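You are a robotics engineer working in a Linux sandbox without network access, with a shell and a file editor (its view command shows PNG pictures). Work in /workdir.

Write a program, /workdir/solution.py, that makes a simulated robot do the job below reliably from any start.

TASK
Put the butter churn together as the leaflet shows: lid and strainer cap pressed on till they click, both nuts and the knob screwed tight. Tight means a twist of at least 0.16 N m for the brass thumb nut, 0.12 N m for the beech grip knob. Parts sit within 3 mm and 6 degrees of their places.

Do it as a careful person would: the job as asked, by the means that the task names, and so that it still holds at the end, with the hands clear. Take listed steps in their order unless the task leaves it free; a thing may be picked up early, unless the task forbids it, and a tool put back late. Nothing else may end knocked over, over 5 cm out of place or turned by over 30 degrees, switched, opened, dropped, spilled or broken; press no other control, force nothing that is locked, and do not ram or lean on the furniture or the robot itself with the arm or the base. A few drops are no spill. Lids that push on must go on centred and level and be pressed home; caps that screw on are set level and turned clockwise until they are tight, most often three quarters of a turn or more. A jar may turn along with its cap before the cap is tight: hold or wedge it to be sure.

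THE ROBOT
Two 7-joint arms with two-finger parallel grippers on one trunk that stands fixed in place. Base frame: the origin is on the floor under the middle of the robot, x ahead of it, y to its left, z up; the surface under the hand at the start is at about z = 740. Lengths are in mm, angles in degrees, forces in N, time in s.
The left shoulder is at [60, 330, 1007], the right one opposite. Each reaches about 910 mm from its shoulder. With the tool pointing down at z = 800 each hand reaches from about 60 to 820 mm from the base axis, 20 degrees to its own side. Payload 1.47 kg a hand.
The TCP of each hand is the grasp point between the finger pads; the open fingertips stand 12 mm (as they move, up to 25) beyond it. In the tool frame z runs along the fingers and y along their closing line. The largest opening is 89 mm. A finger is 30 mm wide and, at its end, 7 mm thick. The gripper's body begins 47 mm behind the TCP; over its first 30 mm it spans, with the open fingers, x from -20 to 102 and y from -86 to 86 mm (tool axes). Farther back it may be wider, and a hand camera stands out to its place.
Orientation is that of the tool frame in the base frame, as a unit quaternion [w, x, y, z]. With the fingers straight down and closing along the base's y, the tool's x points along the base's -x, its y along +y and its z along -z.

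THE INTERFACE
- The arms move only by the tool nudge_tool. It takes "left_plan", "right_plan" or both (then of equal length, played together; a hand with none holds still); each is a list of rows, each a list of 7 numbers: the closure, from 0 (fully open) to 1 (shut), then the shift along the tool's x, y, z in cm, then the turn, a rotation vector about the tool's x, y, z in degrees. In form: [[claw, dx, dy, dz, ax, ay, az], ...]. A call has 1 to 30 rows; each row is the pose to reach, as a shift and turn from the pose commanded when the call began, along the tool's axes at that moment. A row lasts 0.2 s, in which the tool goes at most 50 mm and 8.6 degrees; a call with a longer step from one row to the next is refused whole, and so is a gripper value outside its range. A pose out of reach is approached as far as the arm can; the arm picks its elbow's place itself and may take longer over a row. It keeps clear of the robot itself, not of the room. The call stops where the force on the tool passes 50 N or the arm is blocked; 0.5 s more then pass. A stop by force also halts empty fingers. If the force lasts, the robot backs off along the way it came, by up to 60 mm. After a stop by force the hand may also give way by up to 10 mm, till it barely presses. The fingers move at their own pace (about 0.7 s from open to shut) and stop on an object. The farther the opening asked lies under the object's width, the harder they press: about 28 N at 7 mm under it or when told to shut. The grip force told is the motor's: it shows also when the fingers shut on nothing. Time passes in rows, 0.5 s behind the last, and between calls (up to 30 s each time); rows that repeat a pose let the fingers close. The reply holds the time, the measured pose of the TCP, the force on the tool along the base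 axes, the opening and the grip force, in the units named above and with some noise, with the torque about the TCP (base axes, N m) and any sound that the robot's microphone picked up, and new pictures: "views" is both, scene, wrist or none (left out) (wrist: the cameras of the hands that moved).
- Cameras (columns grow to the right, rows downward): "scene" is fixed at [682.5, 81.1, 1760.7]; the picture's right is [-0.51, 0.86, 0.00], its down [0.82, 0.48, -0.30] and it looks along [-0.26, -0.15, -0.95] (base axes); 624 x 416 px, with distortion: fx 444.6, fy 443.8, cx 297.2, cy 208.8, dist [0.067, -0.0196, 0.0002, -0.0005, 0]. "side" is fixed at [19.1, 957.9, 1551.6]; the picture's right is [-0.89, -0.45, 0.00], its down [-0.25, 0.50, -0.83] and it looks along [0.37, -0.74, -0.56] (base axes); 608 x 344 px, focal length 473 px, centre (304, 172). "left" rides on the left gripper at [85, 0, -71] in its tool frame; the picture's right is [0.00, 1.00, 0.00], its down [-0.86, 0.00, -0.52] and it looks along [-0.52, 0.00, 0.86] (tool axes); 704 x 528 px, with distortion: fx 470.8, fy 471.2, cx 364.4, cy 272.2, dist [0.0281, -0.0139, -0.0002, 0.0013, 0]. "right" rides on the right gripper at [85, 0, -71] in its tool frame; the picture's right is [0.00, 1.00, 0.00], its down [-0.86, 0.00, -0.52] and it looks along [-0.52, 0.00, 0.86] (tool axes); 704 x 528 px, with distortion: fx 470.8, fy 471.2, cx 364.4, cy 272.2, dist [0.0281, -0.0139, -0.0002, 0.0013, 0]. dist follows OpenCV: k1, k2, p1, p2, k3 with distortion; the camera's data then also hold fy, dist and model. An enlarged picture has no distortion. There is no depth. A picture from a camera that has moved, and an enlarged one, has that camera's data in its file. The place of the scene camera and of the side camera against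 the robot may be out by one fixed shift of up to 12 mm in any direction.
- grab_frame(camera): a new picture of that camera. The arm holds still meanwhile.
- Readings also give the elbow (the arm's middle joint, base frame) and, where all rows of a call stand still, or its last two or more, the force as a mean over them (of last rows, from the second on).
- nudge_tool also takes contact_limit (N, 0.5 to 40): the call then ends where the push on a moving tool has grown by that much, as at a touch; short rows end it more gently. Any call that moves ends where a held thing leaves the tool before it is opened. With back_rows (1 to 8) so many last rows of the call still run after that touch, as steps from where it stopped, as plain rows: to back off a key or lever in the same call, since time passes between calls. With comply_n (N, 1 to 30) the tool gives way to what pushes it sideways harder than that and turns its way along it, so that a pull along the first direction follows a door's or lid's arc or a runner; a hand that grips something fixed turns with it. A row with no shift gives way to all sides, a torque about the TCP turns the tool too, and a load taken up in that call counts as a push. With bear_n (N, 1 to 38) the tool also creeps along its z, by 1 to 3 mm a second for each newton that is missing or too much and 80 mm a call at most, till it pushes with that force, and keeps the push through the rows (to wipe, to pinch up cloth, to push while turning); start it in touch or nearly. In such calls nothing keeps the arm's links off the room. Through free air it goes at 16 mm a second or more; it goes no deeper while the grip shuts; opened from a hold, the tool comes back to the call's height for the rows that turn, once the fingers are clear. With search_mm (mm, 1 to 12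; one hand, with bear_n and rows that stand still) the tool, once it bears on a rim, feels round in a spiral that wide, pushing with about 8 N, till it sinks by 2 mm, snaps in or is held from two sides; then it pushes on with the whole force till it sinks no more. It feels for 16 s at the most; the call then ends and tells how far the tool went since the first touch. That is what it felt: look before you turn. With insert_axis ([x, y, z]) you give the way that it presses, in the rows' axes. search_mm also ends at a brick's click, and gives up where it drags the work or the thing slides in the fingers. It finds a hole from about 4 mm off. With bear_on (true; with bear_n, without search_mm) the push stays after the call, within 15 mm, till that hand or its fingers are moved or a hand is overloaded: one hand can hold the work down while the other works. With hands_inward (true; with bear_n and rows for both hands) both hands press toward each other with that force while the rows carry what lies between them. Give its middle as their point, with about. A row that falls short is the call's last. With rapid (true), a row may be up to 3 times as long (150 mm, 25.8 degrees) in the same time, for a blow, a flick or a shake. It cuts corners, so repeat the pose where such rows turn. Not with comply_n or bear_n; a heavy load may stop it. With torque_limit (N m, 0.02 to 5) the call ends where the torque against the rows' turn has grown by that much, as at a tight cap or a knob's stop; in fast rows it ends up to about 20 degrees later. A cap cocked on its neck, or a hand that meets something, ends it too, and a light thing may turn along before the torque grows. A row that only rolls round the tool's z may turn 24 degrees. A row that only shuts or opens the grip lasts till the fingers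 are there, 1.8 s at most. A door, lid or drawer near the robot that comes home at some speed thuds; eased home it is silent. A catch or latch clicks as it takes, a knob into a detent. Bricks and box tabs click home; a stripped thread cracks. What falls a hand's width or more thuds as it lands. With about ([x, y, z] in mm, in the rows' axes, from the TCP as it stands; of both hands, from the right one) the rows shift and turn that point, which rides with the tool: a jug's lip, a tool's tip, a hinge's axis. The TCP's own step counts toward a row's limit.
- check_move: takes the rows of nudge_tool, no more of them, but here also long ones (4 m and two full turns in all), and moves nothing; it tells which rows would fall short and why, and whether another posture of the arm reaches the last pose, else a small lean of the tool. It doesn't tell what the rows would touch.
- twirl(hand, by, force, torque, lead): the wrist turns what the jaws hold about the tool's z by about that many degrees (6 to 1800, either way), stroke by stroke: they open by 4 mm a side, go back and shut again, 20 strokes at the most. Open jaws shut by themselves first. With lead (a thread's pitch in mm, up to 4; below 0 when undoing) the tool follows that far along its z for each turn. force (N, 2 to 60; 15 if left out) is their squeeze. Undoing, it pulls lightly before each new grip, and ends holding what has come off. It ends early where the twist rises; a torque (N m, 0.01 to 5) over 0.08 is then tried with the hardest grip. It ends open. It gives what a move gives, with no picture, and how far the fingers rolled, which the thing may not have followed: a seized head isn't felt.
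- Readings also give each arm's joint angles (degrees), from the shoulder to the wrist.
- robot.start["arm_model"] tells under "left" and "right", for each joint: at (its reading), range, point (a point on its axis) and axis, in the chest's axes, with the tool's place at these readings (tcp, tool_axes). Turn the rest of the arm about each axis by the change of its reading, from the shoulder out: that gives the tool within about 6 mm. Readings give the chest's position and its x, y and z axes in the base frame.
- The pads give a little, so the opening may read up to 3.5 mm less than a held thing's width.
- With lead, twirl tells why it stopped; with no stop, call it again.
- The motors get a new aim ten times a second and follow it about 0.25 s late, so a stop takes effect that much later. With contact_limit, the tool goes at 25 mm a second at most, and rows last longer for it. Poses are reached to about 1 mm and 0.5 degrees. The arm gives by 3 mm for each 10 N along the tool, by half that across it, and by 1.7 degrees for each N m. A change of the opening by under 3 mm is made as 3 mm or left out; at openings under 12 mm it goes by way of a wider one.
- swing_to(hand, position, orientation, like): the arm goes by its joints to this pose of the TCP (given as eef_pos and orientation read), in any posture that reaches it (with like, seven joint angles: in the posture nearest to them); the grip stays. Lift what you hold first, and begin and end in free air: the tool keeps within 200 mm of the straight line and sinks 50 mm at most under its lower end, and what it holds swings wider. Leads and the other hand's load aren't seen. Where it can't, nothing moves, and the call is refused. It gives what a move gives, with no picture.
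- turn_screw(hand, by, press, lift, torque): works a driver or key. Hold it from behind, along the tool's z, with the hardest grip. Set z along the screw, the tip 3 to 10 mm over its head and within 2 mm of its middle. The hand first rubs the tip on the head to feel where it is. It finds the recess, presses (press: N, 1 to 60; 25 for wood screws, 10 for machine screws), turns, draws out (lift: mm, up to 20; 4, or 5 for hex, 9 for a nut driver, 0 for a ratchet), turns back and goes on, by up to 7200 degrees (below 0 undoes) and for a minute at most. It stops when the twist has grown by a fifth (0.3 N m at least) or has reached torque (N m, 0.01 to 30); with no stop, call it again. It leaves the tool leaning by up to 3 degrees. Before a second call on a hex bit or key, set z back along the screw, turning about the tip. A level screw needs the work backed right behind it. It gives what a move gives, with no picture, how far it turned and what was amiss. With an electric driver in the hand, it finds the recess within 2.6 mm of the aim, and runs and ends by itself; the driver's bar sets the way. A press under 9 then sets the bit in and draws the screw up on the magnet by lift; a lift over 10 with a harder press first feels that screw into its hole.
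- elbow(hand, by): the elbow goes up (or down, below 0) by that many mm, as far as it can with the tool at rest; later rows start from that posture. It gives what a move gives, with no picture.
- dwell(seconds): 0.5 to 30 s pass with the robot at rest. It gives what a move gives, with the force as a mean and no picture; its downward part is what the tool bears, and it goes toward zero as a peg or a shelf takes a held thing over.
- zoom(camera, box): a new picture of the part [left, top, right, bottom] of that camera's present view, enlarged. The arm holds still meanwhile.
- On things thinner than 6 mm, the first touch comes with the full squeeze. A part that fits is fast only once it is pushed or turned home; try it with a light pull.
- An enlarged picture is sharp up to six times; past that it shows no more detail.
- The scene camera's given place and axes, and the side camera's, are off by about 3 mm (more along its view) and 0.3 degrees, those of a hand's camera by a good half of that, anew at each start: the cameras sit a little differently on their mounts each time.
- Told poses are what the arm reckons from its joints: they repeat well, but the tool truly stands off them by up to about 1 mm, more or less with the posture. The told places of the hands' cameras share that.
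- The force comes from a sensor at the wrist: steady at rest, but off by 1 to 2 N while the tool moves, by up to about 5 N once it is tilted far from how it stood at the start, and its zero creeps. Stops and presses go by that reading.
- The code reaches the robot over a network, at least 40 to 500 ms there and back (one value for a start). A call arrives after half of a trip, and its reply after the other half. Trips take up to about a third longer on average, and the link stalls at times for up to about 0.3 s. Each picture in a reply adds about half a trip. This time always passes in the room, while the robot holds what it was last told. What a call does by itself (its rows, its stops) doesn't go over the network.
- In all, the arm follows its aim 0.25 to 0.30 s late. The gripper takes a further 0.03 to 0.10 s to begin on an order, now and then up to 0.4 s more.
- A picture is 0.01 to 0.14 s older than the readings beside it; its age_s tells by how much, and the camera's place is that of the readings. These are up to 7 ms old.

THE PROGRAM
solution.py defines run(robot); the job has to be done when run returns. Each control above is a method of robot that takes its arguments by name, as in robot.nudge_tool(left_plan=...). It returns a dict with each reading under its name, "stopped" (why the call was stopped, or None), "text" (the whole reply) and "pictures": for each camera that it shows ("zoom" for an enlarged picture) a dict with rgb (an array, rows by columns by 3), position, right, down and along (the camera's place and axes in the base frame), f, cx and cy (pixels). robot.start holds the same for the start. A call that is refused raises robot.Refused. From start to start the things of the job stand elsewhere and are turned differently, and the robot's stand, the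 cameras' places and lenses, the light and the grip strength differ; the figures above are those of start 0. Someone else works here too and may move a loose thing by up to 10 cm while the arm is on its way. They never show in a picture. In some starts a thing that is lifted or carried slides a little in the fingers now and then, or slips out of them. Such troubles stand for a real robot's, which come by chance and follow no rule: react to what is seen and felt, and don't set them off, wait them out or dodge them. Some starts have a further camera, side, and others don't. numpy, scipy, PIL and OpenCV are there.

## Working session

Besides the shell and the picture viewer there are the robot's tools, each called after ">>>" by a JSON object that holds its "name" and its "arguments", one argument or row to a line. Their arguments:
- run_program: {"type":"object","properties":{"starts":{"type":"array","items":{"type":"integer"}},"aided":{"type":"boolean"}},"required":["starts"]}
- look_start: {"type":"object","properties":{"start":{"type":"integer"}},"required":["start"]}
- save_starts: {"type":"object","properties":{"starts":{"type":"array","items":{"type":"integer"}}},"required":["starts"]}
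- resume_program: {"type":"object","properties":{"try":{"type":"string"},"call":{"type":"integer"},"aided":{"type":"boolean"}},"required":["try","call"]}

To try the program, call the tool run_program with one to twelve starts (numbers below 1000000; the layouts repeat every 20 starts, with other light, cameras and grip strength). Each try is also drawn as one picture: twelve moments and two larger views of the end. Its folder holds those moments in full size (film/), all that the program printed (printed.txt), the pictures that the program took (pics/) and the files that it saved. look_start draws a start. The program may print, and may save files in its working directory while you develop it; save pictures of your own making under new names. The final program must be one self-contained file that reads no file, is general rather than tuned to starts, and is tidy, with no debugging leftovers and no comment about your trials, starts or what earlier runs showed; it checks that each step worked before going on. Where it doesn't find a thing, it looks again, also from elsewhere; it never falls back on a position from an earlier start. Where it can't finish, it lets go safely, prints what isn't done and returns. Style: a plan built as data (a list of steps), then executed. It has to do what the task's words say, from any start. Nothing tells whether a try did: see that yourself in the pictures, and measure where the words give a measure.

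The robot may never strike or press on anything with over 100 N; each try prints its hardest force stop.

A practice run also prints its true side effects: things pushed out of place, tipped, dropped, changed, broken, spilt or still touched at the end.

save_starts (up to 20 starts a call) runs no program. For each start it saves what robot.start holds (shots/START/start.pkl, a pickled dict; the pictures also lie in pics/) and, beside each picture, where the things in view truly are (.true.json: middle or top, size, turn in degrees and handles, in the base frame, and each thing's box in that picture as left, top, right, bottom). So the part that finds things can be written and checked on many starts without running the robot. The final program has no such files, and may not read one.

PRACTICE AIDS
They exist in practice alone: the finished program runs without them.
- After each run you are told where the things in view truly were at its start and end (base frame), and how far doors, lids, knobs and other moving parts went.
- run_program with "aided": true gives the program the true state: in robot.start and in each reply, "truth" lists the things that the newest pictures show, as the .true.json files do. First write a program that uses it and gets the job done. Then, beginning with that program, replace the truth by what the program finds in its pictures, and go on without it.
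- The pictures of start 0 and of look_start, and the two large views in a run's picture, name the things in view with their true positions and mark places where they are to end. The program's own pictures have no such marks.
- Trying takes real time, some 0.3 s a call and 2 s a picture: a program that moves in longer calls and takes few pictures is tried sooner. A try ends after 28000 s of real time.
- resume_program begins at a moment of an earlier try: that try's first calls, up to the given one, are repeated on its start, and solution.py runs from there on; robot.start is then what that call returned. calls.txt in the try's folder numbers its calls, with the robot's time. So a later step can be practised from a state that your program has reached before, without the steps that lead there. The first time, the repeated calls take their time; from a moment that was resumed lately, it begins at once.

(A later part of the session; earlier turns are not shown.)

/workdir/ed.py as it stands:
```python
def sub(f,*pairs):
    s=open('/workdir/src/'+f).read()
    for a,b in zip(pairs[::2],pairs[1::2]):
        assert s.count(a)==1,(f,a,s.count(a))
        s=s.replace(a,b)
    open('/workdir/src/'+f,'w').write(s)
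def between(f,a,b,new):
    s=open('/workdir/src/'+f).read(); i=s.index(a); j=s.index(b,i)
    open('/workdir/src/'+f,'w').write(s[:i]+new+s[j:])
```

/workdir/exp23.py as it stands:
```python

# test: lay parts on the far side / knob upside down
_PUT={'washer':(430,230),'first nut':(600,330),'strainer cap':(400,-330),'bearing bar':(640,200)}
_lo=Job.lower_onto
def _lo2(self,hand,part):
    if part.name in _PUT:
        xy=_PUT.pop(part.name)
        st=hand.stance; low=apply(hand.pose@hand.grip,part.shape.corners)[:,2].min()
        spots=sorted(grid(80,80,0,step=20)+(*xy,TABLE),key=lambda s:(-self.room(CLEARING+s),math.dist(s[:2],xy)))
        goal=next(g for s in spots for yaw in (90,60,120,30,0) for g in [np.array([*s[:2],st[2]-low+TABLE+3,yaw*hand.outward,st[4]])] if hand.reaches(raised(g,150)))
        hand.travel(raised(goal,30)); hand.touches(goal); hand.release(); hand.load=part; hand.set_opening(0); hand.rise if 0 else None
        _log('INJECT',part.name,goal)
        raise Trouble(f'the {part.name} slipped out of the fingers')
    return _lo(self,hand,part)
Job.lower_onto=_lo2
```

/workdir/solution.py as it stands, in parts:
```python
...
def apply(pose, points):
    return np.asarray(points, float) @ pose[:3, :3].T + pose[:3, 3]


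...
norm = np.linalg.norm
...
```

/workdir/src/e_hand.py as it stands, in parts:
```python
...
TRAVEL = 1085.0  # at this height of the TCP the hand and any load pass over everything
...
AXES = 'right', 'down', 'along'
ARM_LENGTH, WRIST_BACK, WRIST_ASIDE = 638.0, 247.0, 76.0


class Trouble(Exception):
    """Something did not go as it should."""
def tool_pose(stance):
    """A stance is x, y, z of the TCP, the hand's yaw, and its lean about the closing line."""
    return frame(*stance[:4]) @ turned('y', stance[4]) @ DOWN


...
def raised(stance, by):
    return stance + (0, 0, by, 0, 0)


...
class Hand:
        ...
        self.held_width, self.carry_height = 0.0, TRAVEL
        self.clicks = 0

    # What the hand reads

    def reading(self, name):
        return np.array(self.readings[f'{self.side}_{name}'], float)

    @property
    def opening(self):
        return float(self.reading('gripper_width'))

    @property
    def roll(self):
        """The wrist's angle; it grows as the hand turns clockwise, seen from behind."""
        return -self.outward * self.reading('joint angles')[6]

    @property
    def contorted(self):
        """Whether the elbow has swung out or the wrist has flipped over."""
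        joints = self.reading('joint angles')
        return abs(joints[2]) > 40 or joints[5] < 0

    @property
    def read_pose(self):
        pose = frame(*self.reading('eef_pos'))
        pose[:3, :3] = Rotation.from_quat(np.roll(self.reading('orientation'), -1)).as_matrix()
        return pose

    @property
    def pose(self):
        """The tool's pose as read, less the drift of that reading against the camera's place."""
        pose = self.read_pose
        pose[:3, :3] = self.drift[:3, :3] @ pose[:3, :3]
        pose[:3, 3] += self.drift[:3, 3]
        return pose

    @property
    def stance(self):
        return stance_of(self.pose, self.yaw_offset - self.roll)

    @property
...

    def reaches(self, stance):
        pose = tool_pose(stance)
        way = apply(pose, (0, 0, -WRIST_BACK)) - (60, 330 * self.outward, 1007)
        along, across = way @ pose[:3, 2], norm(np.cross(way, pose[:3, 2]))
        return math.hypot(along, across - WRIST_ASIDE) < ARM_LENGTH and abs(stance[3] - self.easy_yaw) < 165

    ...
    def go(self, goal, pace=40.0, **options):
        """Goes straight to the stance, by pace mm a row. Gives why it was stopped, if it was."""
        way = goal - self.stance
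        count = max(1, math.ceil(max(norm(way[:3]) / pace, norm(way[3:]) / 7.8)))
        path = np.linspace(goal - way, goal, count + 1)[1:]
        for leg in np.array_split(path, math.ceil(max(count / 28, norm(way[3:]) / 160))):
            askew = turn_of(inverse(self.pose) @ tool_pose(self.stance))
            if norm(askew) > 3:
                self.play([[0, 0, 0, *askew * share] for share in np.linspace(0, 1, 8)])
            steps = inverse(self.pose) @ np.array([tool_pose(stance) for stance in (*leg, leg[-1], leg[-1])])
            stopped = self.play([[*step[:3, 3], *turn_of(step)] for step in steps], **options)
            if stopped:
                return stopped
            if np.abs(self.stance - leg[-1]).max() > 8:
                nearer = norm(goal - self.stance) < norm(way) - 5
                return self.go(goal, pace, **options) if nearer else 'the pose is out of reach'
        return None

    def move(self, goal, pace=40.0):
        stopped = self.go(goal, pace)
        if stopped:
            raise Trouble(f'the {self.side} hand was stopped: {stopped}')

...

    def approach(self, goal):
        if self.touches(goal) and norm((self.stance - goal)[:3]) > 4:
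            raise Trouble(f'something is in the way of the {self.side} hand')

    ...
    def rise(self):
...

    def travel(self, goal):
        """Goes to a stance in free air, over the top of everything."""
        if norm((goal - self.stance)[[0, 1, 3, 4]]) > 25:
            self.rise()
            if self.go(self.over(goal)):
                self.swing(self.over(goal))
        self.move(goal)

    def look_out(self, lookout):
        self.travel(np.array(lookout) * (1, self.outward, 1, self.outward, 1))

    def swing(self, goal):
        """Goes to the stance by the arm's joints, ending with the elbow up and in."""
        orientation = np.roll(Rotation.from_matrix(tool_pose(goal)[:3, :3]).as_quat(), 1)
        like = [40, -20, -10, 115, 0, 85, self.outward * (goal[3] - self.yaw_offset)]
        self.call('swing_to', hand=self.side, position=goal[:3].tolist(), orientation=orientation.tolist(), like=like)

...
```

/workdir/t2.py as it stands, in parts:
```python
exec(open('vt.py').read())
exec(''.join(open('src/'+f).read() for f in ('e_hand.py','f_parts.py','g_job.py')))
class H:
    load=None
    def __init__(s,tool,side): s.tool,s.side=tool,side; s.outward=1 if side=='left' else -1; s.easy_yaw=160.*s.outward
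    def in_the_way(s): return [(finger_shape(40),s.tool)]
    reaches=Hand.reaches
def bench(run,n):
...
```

>>> {"name": "run_program", "arguments": {
  "starts": [1,4],
  "aided": true
}}

```text
start 1: the program ran to its end; ended at 1370 s after 893 calls; force stops 0; side effects: ch pinion on the floor; picture: runs/069_start1/film.png
truly, at the start (base frame, mm): glass churn jar middle [523.0, 17.0, 811.0], turned -96.0 degrees; beech dasher middle [462.0, 158.0, 828.0], turned -48.0 degrees; brass washer middle [533.0, -271.0, 755.0], turned -84.0 degrees; brass pinion middle [439.0, -171.0, 748.0], turned -114.0 degrees; crank wheel middle [526.0, -146.0, 795.0], turned -94.0 degrees; red bearing bar middle [376.0, -124.0, 749.0], turned 33.0 degrees; red churn lid middle [628.0, 283.0, 786.0], turned -89.0 degrees; brass thumb nut middle [586.0, -245.0, 748.0], turned -108.0 degrees; brass thumb nut middle [526.0, -330.0, 748.0], turned -101.0 degrees; white strainer cap middle [378.0, 260.0, 748.0], turned -63.0 degrees; beech grip knob middle [510.0, 333.0, 768.0], turned -97.0 degrees; dasher block middle [462.0, 158.0, 753.0], turned -68.0 degrees; washer rest middle [533.0, -271.0, 747.0], turned -84.0 degrees; leaflet middle [765.0, -37.0, 873.0], turned -91.0 degrees
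truly, at the end (base frame, mm): glass churn jar middle [436.0, -102.0, 797.0], turned -38.0 degrees; beech dasher middle [421.0, -122.0, 797.0], turned -38.0 degrees; brass washer middle [381.0, -172.0, 796.0], turned -6.0 degrees; brass pinion middle [-175.0, -242.0, 8.0], turned -154.0 degrees; crank wheel middle [415.0, -315.0, 758.0], turned -27.0 degrees; red bearing bar middle [561.0, 141.0, 749.0], turned -180.0 degrees; red churn lid middle [375.0, -188.0, 795.0], turned -38.0 degrees; brass thumb nut middle [586.0, -245.0, 748.0], turned -108.0 degrees; brass thumb nut middle [526.0, -330.0, 748.0], turned -101.0 degrees; white strainer cap middle [378.0, 260.0, 748.0], turned -63.0 degrees; beech grip knob middle [510.0, 333.0, 768.0], turned -97.0 degrees; washer rest middle [533.0, -271.0, 747.0], turned -84.0 degrees; dasher block middle [462.0, 159.0, 753.0], turned -68.0 degrees
Trouble: the washer slipped out of the fingers.
Trouble: the bearing bar slipped out of the fingers.
Trouble: the lid is not found.
Trouble: the lid is not found.
Trouble: the lid is not found.
Trouble: the lid is not found.
Trouble: the lid is not found.
Trouble: the lid is not found.
Trouble: the lid is not found.
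Trouble: the lid is not found.
Trouble: the lid is not found.
Not done: put on: bearing bar.
Not done: put on: first nut.
Not done: put on: second nut.
Not done: put on: strainer cap.
Not done: press home: strainer cap.
Not done: put on: knob.

start 4: the program ran to its end; ended at 1153 s after 839 calls; force stops 2, the hardest at 73 N; side effects: none; picture: runs/069_start4/film.png
truly, at the start (base frame, mm): glass churn jar middle [481.0, 15.0, 811.0], turned -92.0 degrees; beech dasher middle [383.0, 223.0, 828.0], turned -80.0 degrees; brass washer middle [607.0, -257.0, 755.0], turned -105.0 degrees; brass pinion middle [456.0, -95.0, 748.0], turned -99.0 degrees; crank wheel middle [565.0, -127.0, 795.0], turned -112.0 degrees; red bearing bar middle [388.0, -164.0, 749.0], turned 15.0 degrees; red churn lid middle [625.0, 304.0, 786.0], turned -90.0 degrees; brass thumb nut middle [465.0, -250.0, 748.0], turned -98.0 degrees; brass thumb nut middle [399.0, -326.0, 748.0], turned -115.0 degrees; white strainer cap middle [505.0, 296.0, 748.0], turned -119.0 degrees; beech grip knob middle [406.0, 329.0, 768.0], turned -86.0 degrees; dasher block middle [383.0, 223.0, 753.0], turned -100.0 degrees; washer rest middle [607.0, -257.0, 747.0], turned -105.0 degrees
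truly, at the end (base frame, mm): glass churn jar middle [538.0, -152.0, 798.0], turned 52.0 degrees; beech dasher middle [554.0, -164.0, 797.0], turned 52.0 degrees; brass pinion middle [610.0, -208.0, 797.0], turned -128.0 degrees; crank wheel middle [774.0, -229.0, 758.0], turned -25.0 degrees; red bearing bar middle [382.0, -165.0, 749.0], turned 30.0 degrees; red churn lid middle [624.0, -213.0, 796.0], turned 52.0 degrees; brass thumb nut middle [465.0, -250.0, 748.0], turned -98.0 degrees; brass thumb nut middle [399.0, -326.0, 748.0], turned -115.0 degrees; white strainer cap middle [505.0, 296.0, 748.0], turned -119.0 degrees; beech grip knob middle [406.0, 329.0, 768.0], turned -86.0 degrees; dasher block middle [383.0, 223.0, 753.0], turned -100.0 degrees; washer rest middle [607.0, -257.0, 747.0], turned -105.0 degrees
Trouble: the washer slipped out of the fingers.
Trouble: the right hand was stopped: stopped in row 2 (right hand): the force on the tool passed its limit at 73 N (the readings are from after the stop); the commanded pose is now the measured one.
Trouble: the lid is not found.
Trouble: the lid is not found.
Trouble: the lid is not found.
Trouble: the lid is not found.
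Trouble: the lid is not found.
Trouble: the lid is not found.
Trouble: the lid is not found.
Trouble: the lid is not found.
Trouble: the lid is not found.
Not done: put on: bearing bar.
Not done: put on: first nut.
Not done: put on: second nut.
Not done: put on: strainer cap.
Not done: press home: strainer cap.
Not done: put on: knob.
```

```bash
cd /workdir && for r in 069_start1 069_start4; do ./lg $r 420 | awk '$1>=110' | grep -vE "none |MISS|touch\[\]|found|choose|sight|grip|miss" | sed -E "s/\(row[^)]*\(1 is at the shoulder\)/(/; s/hand out of reach, approached as far as the arm can//; s/clock:.*//" | cut -c1-230 | head -20; echo; done
```

```text
 118 214 INJECT washer [350. 150. 765. -90. -0.1]
 118 214 PRINT Trouble: the washer slipped out of the fingers.
 136 228 STEP put_on ('washer',)
 145 262 took washer w 23.2 drawn [0. 0. 0.]
 155 280 lower_onto ('washer', True, 'off', ([0.4, -0.6, -0.3]), ([522.6, 17.5, 915.1, 266.6, -0.3]), ([0.2, -0.1, 0.4]))
 164 295 STEP put_on ('pinion',)
 171 310 took pinion w 23.2 drawn [0. 0. 0.]
 181 328 lower_onto ('pinion', True, 'off', ([0.9, 0.8, 0. ]), ([523.8, 17.6, 922.4, -86.7, 0.2]), ([0. , 0.3, -1. ]))
 186 334 STEP put_on ('crank wheel',)
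 195 351 took crank wheel w 15.6 drawn [0. 0. 0.]
 205 371 lower_onto ('crank wheel', True, 'off', ([0.3, 0.3, 0.3]), ([525.6, -77. , 907.2, -88.4, 87.4]), ([1.3, 1.3, -0.3]))
 210 376 STEP put_on ('bearing bar',)
 220 398 took bearing bar w 26.0 drawn [0. 0. 0.]
 229 418 INJECT bearing bar [560. 140. 772.1 -90. -0.1]
 229 418 PRINT Trouble: the bearing bar slipped out of the fingers.
 235 430 right [] ['heard: thud, thud'] [387.6 -338.8 1084.5 -160.1 -0.4] F [-0.3 -0.7 -1.2] w 10.0 J [-116. 46. 138. 123. -29. 94. 10.]
 237 436 right swing_to ['hand', 'position', 'orientation', 'like'] [] [389.5 -341. 1085.3 -160. -0.1] F [-0.2 -0.4 -1.1] w 10.0 J [37. -34. -28. 124. -15. 87. -6.]
 383 656 right swing_to ['hand', 'position', 'orientation', 'like'] [] [390.4 -341. 1085. -159.9 -0.1] F [-0.1 -0.2 -1.7] w 10.0 J [37. -34. -28. 124. -15. 87. -6.]
 457 770 right swing_to ['hand', 'position', 'orientation', 'like'] [] [390.8 -340.3 1085.8 -159.9 -0.2] F [-0.5 -0.4 -1.4] w 10.0 J [37. -34. -28. 124. -15. 87. -6.]
 817 1259 right swing_to ['hand', 'position', 'orientation', 'like'] [] [390.1 -340.8 1085.4 -160.3 -0. ] F [0.5 -0.2 -0.8] w 10.0 J [37. -34. -28. 124. -15. 87. -6.]

 116 208 took washer w 22.0 drawn [0. 0. 0.]
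 125 226 INJECT washer [490. 190. 764.7 -90. -0.2]
 125 226 PRINT Trouble: the washer slipped out of the fingers.
 173 294 STEP put_on ('washer',)
 182 327 took washer w 23.1 drawn [0. 0. 0.]
 192 345 lower_onto ('washer', True, 'off', ([0.4, -0.2, -0.5]), ([482.4, 15.3, 915.9, 262.9, -0.1]), ([-0.2, 0.4, 0.6]))
 201 359 STEP put_on ('pinion',)
 208 374 took pinion w 23.1 drawn [0. 0. 0.]
 219 396 lower_onto ('pinion', True, 'off', ([-0.4, 0.3, 0.2]), ([481.1, 22.3, 925.6, -91. , -15.1]), ([-0.1, 0.4, 0. ]))
 224 401 STEP put_on ('crank wheel',)
 233 418 took crank wheel w 15.6 drawn [0. 0. 0.]
 243 436 lower_onto ('crank wheel', True, 'off', ([0.2, -0.2, -0.1]), ([477.5, -78.9, 908. , -91.6, 92.1]), ([-0.7, -0.3, 0. ]))
 248 441 STEP put_on ('bearing bar',)
 257 458 took bearing bar w 26.0 drawn [0. 0. 0.]
 260 465 right [] the force on the tool passed [] [538.8 60.9 981.2 -87. 0.8] F [-0.7 -0.5 0.2] w 26.0 J [9. 37. 46. 74. -25. 79. -40.]
 261 467 right swing_to ['hand', 'position', 'orientation', 'like'] [] [580.3 122.3 965.2 -90.1 0.4] F [7.1 7.2 29.2] w 26.0 J [41. 53. -1. 39. 0. 87. -49.]
 262 468 right [] the force on the tool passed [] [581. 126.2 963.6 -89.8 0.9] F [1. 2.1 -0.1] w 26.0 J [41. 54. 0. 37. 0. 88. -49.]
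 262 468 PRINT Trouble: the right hand was stopped: the force on the tool passed its limit at 73 N (the readings are from after the stop); the commanded pose is now the measured one.
 827 1117 free_spot (([379.8, -159.6, 769.3, -60. , 0. ]), 0, ([380., -160., 740., 30., 0.]))
 839 1153 right swing_to ['hand', 'position', 'orientation', 'like'] [] [390.4 -339.7 1086.1 -160.2 0.2] F [-0.2 0.1 -1.2] w 34.8 J [37. -34. -28. 124. -15. 87. -6.]
```

```bash
cd /workdir && python3 - <<'E'
from ed import *
between('e_hand.py','    def reaches(self','    # Moves','''    @property
    def shoulder(self):
        return np.array([60.0, 330 * self.outward, 1007])

    @property
    def travel_height(self):
        return self.carry_height if self.load else TRAVEL

    def reaches(self, stance):
        pose = tool_pose(stance)
        way = apply(pose, (0, 0, -WRIST_BACK)) - self.shoulder
        along, across = way @ pose[:3, 2], norm(np.cross(way, pose[:3, 2]))
        return math.hypot(along, across - WRIST_ASIDE) < ARM_LENGTH and abs(stance[3] - self.easy_yaw) < 165

    def over(self, stance):
        """The stance at the height for travel, or as near to that as the arm reaches."""
        higher = (raised(stance, by) for by in np.arange(self.travel_height - stance[2], 0, -5))
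        return next(filter(self.reaches, higher), stance)

    def aloft(self, stance):
        """The stance at the height for travel, drawn in toward the shoulder till the arm reaches it."""
        top, inward = raised(stance, max(self.travel_height - stance[2], 0)), self.shoulder[:2] - stance[:2]
        nearer = (top + (*inward * share, 0, 0, 0) for share in np.arange(0, 0.3, 0.02))
        return next(filter(self.reaches, nearer), self.over(stance))

''')
between('e_hand.py','    def travel(self','    def look_out(','''    def travel(self, goal):
        """Goes to a stance in free air, over the top of everything."""
        if norm((goal - self.stance)[[0, 1, 3, 4]]) > 25:
            self.rise()
            for stance in (self.aloft(self.stance), self.aloft(goal), self.over(goal)):
                stopped = norm(stance - self.stance) > 10 and self.go(stance)
                if stopped == OUT_OF_REACH:
                    self.swing(stance)
                else:
                    self.heed(stopped)
        self.move(goal)

''')
between('e_hand.py','    def move(self','    def approach(','''    def heed(self, stopped):
        if stopped:
            raise Trouble(f'the {self.side} hand was stopped: {stopped}')

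    def move(self, goal, pace=40.0):
        self.heed(self.go(goal, pace))

    def touches(self, goal, pace=5.0, force=4):
        """Goes to the stance gently, and tells whether it met something on the way."""
        stopped = self.go(goal, pace, contact_limit=force)
        if stopped == OUT_OF_REACH:
            self.heed(stopped)
        return bool(stopped)

''')
sub('e_hand.py',"if nearer else 'the pose is out of reach'","if nearer else OUT_OF_REACH",
"ARM_LENGTH, WRIST_BACK, WRIST_ASIDE = 638.0, 247.0, 76.0\n","ARM_LENGTH, WRIST_BACK, WRIST_ASIDE = 638.0, 247.0, 76.0\nOUT_OF_REACH = 'the pose is out of reach'\n")
E
grep -h -o "stopped in row [0-9]* ([a-z ]*): [^0-9;]*\| \[\] [a-z][a-z ]* \[" runs/0[3-6]*/log.txt | sort | uniq -c | sort -rn | head; grep -h "reach" runs/0[3-6]*/log.txt | grep -v "^ *[0-9]* *[0-9]* *SHORT" | sed -E "s/.*nudge_tool \[[^]]*\] ([^[]*)\[.*/\1/" | sort | uniq -c | sort -rn | head -5 | cut -c1-200; sed -i 's/    reaches=Hand.reaches/    reaches=Hand.reaches; shoulder=Hand.shoulder/' t2.py; ./build.sh fast; cat exp23.py >> solution.py; python3 -m py_compile solution.py
```

```text
     94 stopped in row 10 (left hand): the force on the tool changed [] [
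     74 stopped in row 14 (left hand): the force on the tool changed [] [
     54 stopped in row 11 (left hand): the force on the tool changed [] [
     49 stopped in row 9 (left hand): the force on the tool changed  [] [
     49 stopped in row 13 (left hand): the force on the tool changed [] [
     45 stopped in row 17 (left hand): the force on the tool changed [] [
     43 stopped in row 6 (right hand): the torque grew by the amount [] [
     42 stopped in row 15 (left hand): the force on the tool changed [] [
     39 stopped in row 17 (right hand): the force on the tool change [] [
     39 stopped in row 12 (right hand): the force on the tool change [] [ 
    137  
      1  990  2223 PRINT Trouble: the left hand was stopped: the pose is out of reach.
      1  943  2116 PRINT Trouble: the left hand was stopped: the pose is out of reach.
      1  896  2011 PRINT Trouble: the left hand was stopped: the pose is out of reach.
      1  849  1906 PRINT Trouble: the left hand was stopped: the pose is out of reach.
```

>>> {"name": "run_program", "arguments": {
  "starts": [1,4],
  "aided": true
}}

```text
start 1: the program ran to its end; ended at 4563 s after 2108 calls; force stops 0; side effects: ch nut0 on the floor; picture: runs/070_start1/film.png
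truly, at the start (base frame, mm): glass churn jar middle [523.0, 17.0, 811.0], turned -96.0 degrees; beech dasher middle [462.0, 158.0, 828.0], turned -48.0 degrees; brass washer middle [533.0, -271.0, 755.0], turned -84.0 degrees; brass pinion middle [439.0, -171.0, 748.0], turned -114.0 degrees; crank wheel middle [526.0, -146.0, 795.0], turned -94.0 degrees; red bearing bar middle [376.0, -124.0, 749.0], turned 33.0 degrees; red churn lid middle [628.0, 283.0, 786.0], turned -89.0 degrees; brass thumb nut middle [586.0, -245.0, 748.0], turned -108.0 degrees; brass thumb nut middle [526.0, -330.0, 748.0], turned -101.0 degrees; white strainer cap middle [378.0, 260.0, 748.0], turned -63.0 degrees; beech grip knob middle [510.0, 333.0, 768.0], turned -97.0 degrees; dasher block middle [462.0, 158.0, 753.0], turned -68.0 degrees; washer rest middle [533.0, -271.0, 747.0], turned -84.0 degrees; leaflet middle [765.0, -37.0, 873.0], turned -91.0 degrees
truly, at the end (base frame, mm): glass churn jar middle [523.0, 17.0, 811.0], turned -96.0 degrees; beech dasher middle [523.0, 17.0, 830.0], turned 2.0 degrees; brass washer middle [523.0, 17.0, 892.0], turned 2.0 degrees; brass pinion middle [523.0, 17.0, 901.0], turned -179.0 degrees; crank wheel middle [524.0, -50.0, 925.0], turned 179.0 degrees; red bearing bar middle [524.0, -35.0, 951.0], turned 91.0 degrees; red churn lid middle [523.0, 12.0, 917.0], turned -89.0 degrees; brass thumb nut middle [-726.0, -476.0, 12.0], turned -26.0 degrees; brass thumb nut middle [500.0, -36.0, 966.0], turned 32.0 degrees; white strainer cap middle [378.0, 260.0, 748.0], turned -63.0 degrees; beech grip knob middle [510.0, 333.0, 768.0], turned -97.0 degrees; washer rest middle [533.0, -271.0, 747.0], turned -84.0 degrees; dasher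 block middle [463.0, 159.0, 753.0], turned -68.0 degrees
Trouble: the washer slipped out of the fingers.
Trouble: the bearing bar slipped out of the fingers.
Trouble: the first nut slipped out of the fingers.
Trouble: the first nut slipped out of the fingers.
Trouble: the second nut is not found.
Trouble: the second nut is not found.
Trouble: the second nut is not found.
Trouble: the second nut is not found.
Trouble: the second nut cannot be made out from above.
Trouble: the second nut is not found.
Trouble: the second nut is not found.
Trouble: the second nut is not found.
Trouble: the second nut is not found.
Trouble: the second nut is not found.
Not done: put on: second nut.
Not done: put on: strainer cap.
Not done: press home: strainer cap.
Not done: put on: knob.

start 4: the program crashed; ended at 596 s after 342 calls; force stops 0; side effects: ch nut0 is still touched; picture: runs/070_start4/film.png
truly, at the start (base frame, mm): glass churn jar middle [481.0, 15.0, 811.0], turned -92.0 degrees; beech dasher middle [383.0, 223.0, 828.0], turned -80.0 degrees; brass washer middle [607.0, -257.0, 755.0], turned -105.0 degrees; brass pinion middle [456.0, -95.0, 748.0], turned -99.0 degrees; crank wheel middle [565.0, -127.0, 795.0], turned -112.0 degrees; red bearing bar middle [388.0, -164.0, 749.0], turned 15.0 degrees; red churn lid middle [625.0, 304.0, 786.0], turned -90.0 degrees; brass thumb nut middle [465.0, -250.0, 748.0], turned -98.0 degrees; brass thumb nut middle [399.0, -326.0, 748.0], turned -115.0 degrees; white strainer cap middle [505.0, 296.0, 748.0], turned -119.0 degrees; beech grip knob middle [406.0, 329.0, 768.0], turned -86.0 degrees; dasher block middle [383.0, 223.0, 753.0], turned -100.0 degrees; washer rest middle [607.0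, -257.0, 747.0], turned -105.0 degrees
truly, at the end (base frame, mm): glass churn jar middle [481.0, 15.0, 811.0], turned -92.0 degrees; beech dasher middle [481.0, 15.0, 830.0], turned -91.0 degrees; brass pinion middle [481.0, 14.0, 901.0], turned 89.0 degrees; crank wheel middle [478.0, -53.0, 925.0], turned 176.0 degrees; red bearing bar middle [480.0, -38.0, 951.0], turned -92.0 degrees; red churn lid middle [481.0, 10.0, 917.0], turned -92.0 degrees; brass thumb nut middle [393.0, -288.0, 1013.0], turned -103.0 degrees; brass thumb nut middle [399.0, -326.0, 748.0], turned -115.0 degrees; white strainer cap middle [505.0, 296.0, 748.0], turned -119.0 degrees; beech grip knob middle [406.0, 329.0, 768.0], turned -86.0 degrees; dasher block middle [383.0, 223.0, 753.0], turned -100.0 degrees; washer rest middle [607.0, -257.0, 747.0], turned -105.0 degrees
Trouble: the washer slipped out of the fingers.
Trouble: the bearing bar slipped out of the fingers.
Trouble: the first nut is not between the fingers.
Traceback (most recent call last):
  File "solution.py", line 1495, in <genexpr>
    if not any(self.lower_onto(hand, part) for _ in range(2)):
               ~~~~~~~~~~~~~~~^^^^^^^^^^^^
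  File "solution.py", line 1773, in _lo2
    goal=next(g for s in spots for yaw in (90,60,120,30,0) for g in [np.array([*s[:2],st[2]-low+TABLE+3,yaw*hand.outward,st[4]])] if hand.reaches(raised(g,150)))
StopIteration

The above exception was the direct cause of the following exception:

Traceback (most recent call last):
  File "solution.py", line 1639, in run
    while steps and job.carry_out(*steps[0]):
                    ~~~~~~~~~~~~~^^^^^^^^^^^
  File "solution.py", line 1581, in carry_out
    action(self, subject, *details)
    ~~~~~~^^^^^^^^^^^^^^^^^^^^^^^^^
  File "solution.py", line 1748, in w
    _log('STEP',f.__name__,a); _save(self,index); return f(self,*a)
                                                         ~^^^^^^^^^
  File "solution.py", line 1495, in put_on
    if not any(self.lower_onto(hand, part) for _ in range(2)):
           ~~~^^^^^^^^^^^^^^^^^^^^^^^^^^^^^^^^^^^^^^^^^^^^^^^
RuntimeError: generator raised StopIteration
```

```bash
cd /workdir && ./lg 070_start1 420 | awk '$1>=225 && $1<520' | grep -vE "none |MISS|touch\[\]|miss" | sed -E "s/\(row[^)]*\(1 is at the shoulder\)/(/; s/hand out of reach, approached as far as the arm can//; s/clock:.*//" | cut -c1-200 | head -70
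```

```text
 232 412 found lid 0.60 [522.1 17.6 871.1 -88.4 0. ] TRUE [522.9 17.5 870. -89. 0. ]
 233 412 found rest 0.79 [531.7 -271.4 740.8 96.3 0. ] TRUE [533. -271. 740. -84. 0.]
 234 412 found first nut 0.85 [585. -245.2 740.5 -0.4 0. ] TRUE [586. -245. 740. -108. 0.]
 235 412 found second nut 0.87 [524.7 -330.6 740.3 -0.2 0. ] TRUE [526. -330. 740. -101. 0.]
 237 412 found bearing bar 0.86 0.78 0.46 0.76 [308. 61.3 740.6 155.6 0. ] TRUE [311. 61. 740. 156. 0.]
 237 412 STEP put_on ('bearing bar',)
 239 430 choose bearing bar tilt 0 [18.0] [308. 61.3 770. -114.4 0. ]
 242 436 found bearing bar 0.88 0.86 0.86 0.86 0.86 0.33 0.48 0.46 [311.3 61. 740. 155.6 0. ] TRUE [311. 61. 740. 156. 0.]
 242 436 choose bearing bar tilt 0 [18.0] [311.3 61. 769.4 -114.4 0. ]
 245 443 sight bearing bar 0.90 [311.3 60.9 739.9 155.5 0. ] TRUE [311. 61. 740. 156. 0.]
 246 446 took bearing bar w 26.0 drawn [0. 0. 0.]
 251 455 grip bearing bar 0.92 d [0. -0. 0.1] [-0.1 -0.4 0.1] at [0.6 -0. 25. ] w 26.0 F 27.7 [523.5 -36.7 1008.5 91.6 0.1] TRUE [523. -36. 1008. 92. 1.]
 252 455 sight lid 0.84 [522.8 16.7 871. -88.3 0. ] TRUE [522.9 17.5 870. -89. 0. ]
 256 465 grip bearing bar 0.81 d [0. -0. -0.] [-0. -0.2 0.1] at [0.6 -0. 25. ] w 26.0 F 28.0 [524.6 -36.1 941.9 91.5 0.5] TRUE [524. -36. 942. 92. 0.]
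 256 465 lower_onto ('bearing bar', True, 'off', ([0.2, 0.2, -1.1]), ([524.2, -36.3, 971.4, -178.3, -0.3]), ([-0.2, -0.5, -0.5]))
 260 470 sight lid 0.85 [522.9 16.7 871. -88.7 0. ] TRUE [522.9 17.5 870. -89. 0. ]
 261 470 sight bearing bar 0.88 [524.6 -36.2 942.2 91.5 0.4] TRUE [524. -36. 942. 92. 0.]
 265 478 STEP put_on ('first nut',)
 265 478 choose first nut tilt 0 [18.0] [585. -245.2 769.4 -180.4 0. ]
 268 483 sight first nut 0.90 [586.7 -245.3 740.7 -0.5 0. ] TRUE [586. -245. 740. -108. 0.]
 268 483 choose first nut tilt 0 [18.0] [586.7 -245.3 769.6 -0.5 0. ]
 275 500 sight first nut 0.66 [586.1 -245.3 739.7 -0.5 0. ] TRUE [586. -245. 740. -108. 0.]
 276 502 took first nut w 22.4 drawn [0. 0. 0.]
 278 507 SLIP first nut [586.6 -243.8 1033.3 -0.4 -0.3] nudge_tool
 278 507 right [] the held thing left the tool; ['heard: thud'] [586.6 -243.8 1033.3 -0.4 -0.3] F [-0.2 -0.1 -1. ] w 0.0 J [-52. 52. 97. 89. -52. 96. -137.]
 278 507 PRINT Trouble: the first nut slipped out of the fingers.
 279 508 right [] ['heard: thud, thud, thud, thud'] [586.6 -243.9 1033.1 -0.4 -0.3] F [-0.2 -0.2 -0.8] w 10.0 J [-52. 52. 97. 89. -52. 96. -137.]
 285 524 right swing_to ['hand', 'position', 'orientation', 'like'] [] [390. -339.9 1085.2 -159.8 0.1] F [-0.4 -0.6 -1. ] w 10.0 J [37. -34. -28. 124. -15. 87. -6.]
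 289 528 found lid 0.66 [521.9 17.7 871. -88.4 0. ] TRUE [522.9 17.5 870. -89. 0. ]
 290 528 found rest 0.81 [531.7 -271.2 741.1 96.3 0. ] TRUE [533. -271. 740. -84. 0.]
 291 528 found second nut 0.87 [524.8 -330.5 740.4 -0.2 0. ] TRUE [526. -330. 740. -101. 0.]
 307 550 found first nut 0.76 0.69 0.46 [526.5 -331. 739.9 -0.2 0. ] TRUE [526. -330. 740. -101. 0.]
 307 550 STEP put_on ('first nut',)
 307 550 choose first nut tilt 0 [-3.6, -4.3, -4.3, -4.1] [526.5 -337.5 771.7 -90.2 15. ]
 310 571 found first nut 0.86 0.76 0.76 0.76 0.76 0.54 0.69 0.41 [526.5 -329.9 739.9 -0.2 0. ] TRUE [526. -330. 740. -101. 0.]
 310 571 choose first nut tilt 0 [-3.5, -4.4, -4.4, -4.1] [526.5 -336.4 771.6 -90.2 15. ]
 313 580 sight first nut 0.84 [526.6 -329.9 739.8 -0.2 0. ] TRUE [526. -330. 740. -101. 0.]
 314 582 took first nut w 22.4 drawn [0. 0. 0.]
 324 603 INJECT first nut [540. 250. 775.1 -120. 15. ]
 324 603 PRINT Trouble: the first nut slipped out of the fingers.
 340 618 found rest 0.76 [533. -271.5 741.4 96.2 0. ] TRUE [533. -271. 740. -84. 0.]
 369 666 found lid 0.81 [523.2 17.9 871.1 -88.7 0. ] TRUE [522.9 17.5 870. -89. 0. ]
 371 666 found second nut 0.80 [543.4 257.2 740.1 -0.2 0. ] TRUE [543. 256. 740. -135. 0.]
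 377 666 found first nut 0.81 0.25 0.58 [543.4 257.2 740.2 -14.7 0. ] TRUE [543. 256. 740. -135. 0.]
 377 666 STEP put_on ('first nut',)
 380 695 choose first nut tilt 0 [-4.1, -4.3, -4.3, -3.5] [555.8 269.7 771.7 45.3 45. ]
 383 708 found first nut 0.91 0.81 0.81 0.81 0.81 0.31 0.28 [542.2 256.6 740. -14.9 0. ] TRUE [543. 256. 740. -135. 0.]
 383 708 choose first nut tilt 0 [-3.8, -4.5, -4.8, -3.7] [554.6 269.1 771.5 45.1 45. ]
 386 722 took first nut w 22.8 drawn [0. 0. 0.]
 388 728 free_spot (([620. , 257.4, 772. , 90. , 44.8]), 0, ([620. , 240. , 740. , 30.3, 0. ]))
 399 753 left swing_to ['hand', 'position', 'orientation', 'like'] [] [389.8 340.1 1084.9 160. 0.2] F [0.5 0.2 1.4] w 31.6 J [37. -34. -28. 124. -15. 87. -6.]
 399 753 choose first nut tilt 0 [18.0] [620. 240. 769. 60.3 0. ]
 402 759 found first nut 0.85 0.29 0.57 [620.3 239.7 739.9 30.3 0. ] TRUE [621. 239. 740. -90. 0.]
 402 759 choose first nut tilt 0 [18.0] [620.3 239.7 768.9 60.3 0. ]
 405 765 sight first nut 0.90 [620.4 239.8 739.6 30.3 0. ] TRUE [621. 239. 740. -90. 0.]
 406 767 took first nut w 22.8 drawn [0. 0. 0.]
 411 777 grip first nut 1.02 d [0.1 0.1 -0.1] [-0. -0.2 -0. ] at [0. 0. 25.3] w 22.8 F 27.5 [499.7 -35.6 1007.5 151.5 0.4] TRUE [500. -36. 1008. 32. 0.]
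 412 777 sight lid 0.84 [522.5 18. 870.9 -88.4 0. ] TRUE [522.9 17.5 870. -89. 0. ]
 416 785 grip first nut 1.02 d [0.1 0.1 -0.1] [-0. -0.1 -0. ] at [0. 0. 25.3] w 22.8 F 27.9 [499.6 -36.3 957.5 151.5 0.5] TRUE [500. -36. 958. 32. 0.]
 416 785 lower_onto ('first nut', True, 'off', ([-0.5, -0.5, 4.5]), ([499.6, -36.5, 986.7, 181.4, -0.4]), ([0.3, 0.2, 1.4]))
 420 790 sight lid 0.87 [522.3 17.9 870.8 -88.9 0. ] TRUE [522.9 17.5 870. -89. 0. ]
 421 790 sight first nut 0.92 [499.6 -36.1 957.7 151.1 0.5] TRUE [500. -36. 958. 32. 0.]
 425 799 left swing_to ['hand', 'position', 'orientation', 'like'] [] [389.2 339.9 1084.6 160.2 -0.1] F [0.5 0.3 1.4] w 32.0 J [37. -34. -28. 124. -15. 87. -6.]
 425 799 STEP put_on ('second nut',)
 425 799 choose second nut tilt 0 [18.0] [543.4 257.2 769. 149.8 0. ]
 434 815 found lid 0.75 [522. 17.5 870.7 -88.6 0. ] TRUE [522.9 17.5 870. -89. 0. ]
 435 815 found block 0.61 [462.9 159.2 739.5 21.5 0. ] TRUE [463. 159. 740. -68. 0.]
 436 815 found knob 0.84 [509.4 333.5 740.4 0.5 0. ] TRUE [510. 333. 740. -97. 0.]
 437 815 found strainer cap 0.98 [377. 260.2 740.5 1.8 0. ] TRUE [378. 260. 740. -63. 0.]
 437 815 PRINT Trouble: the second nut is not found.
```

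```bash
cd /workdir && cat build.sh && wc -l src/*
```

```text
#!/bin/bash
# usage: build.sh [dev|fast [runs/NNN_startS/state_CCCC.pkl]]
cd /workdir
cat src/[a-y]_*.py > solution.py
if [ -n "$1" ]; then
  if [ "$1" = fast ]; then echo "_FAST=True"; else echo "_FAST=False"; fi >> solution.py
  if [ -n "$2" ]; then python3 -c "print('import pickle as _p; _STATE=_p.loads(%r)'%open('$2','rb').read())"; else echo "_STATE=None"; fi >> solution.py
  cat src/z_dev.py >> solution.py
fi
python3 -m py_compile solution.py
   58 src/a_head.py
  111 src/b_shape.py
   85 src/c_models.py
  201 src/d_vision.py
  290 src/e_hand.py
  391 src/f_parts.py
  509 src/g_job.py
  116 src/z_dev.py
 1761 total
```

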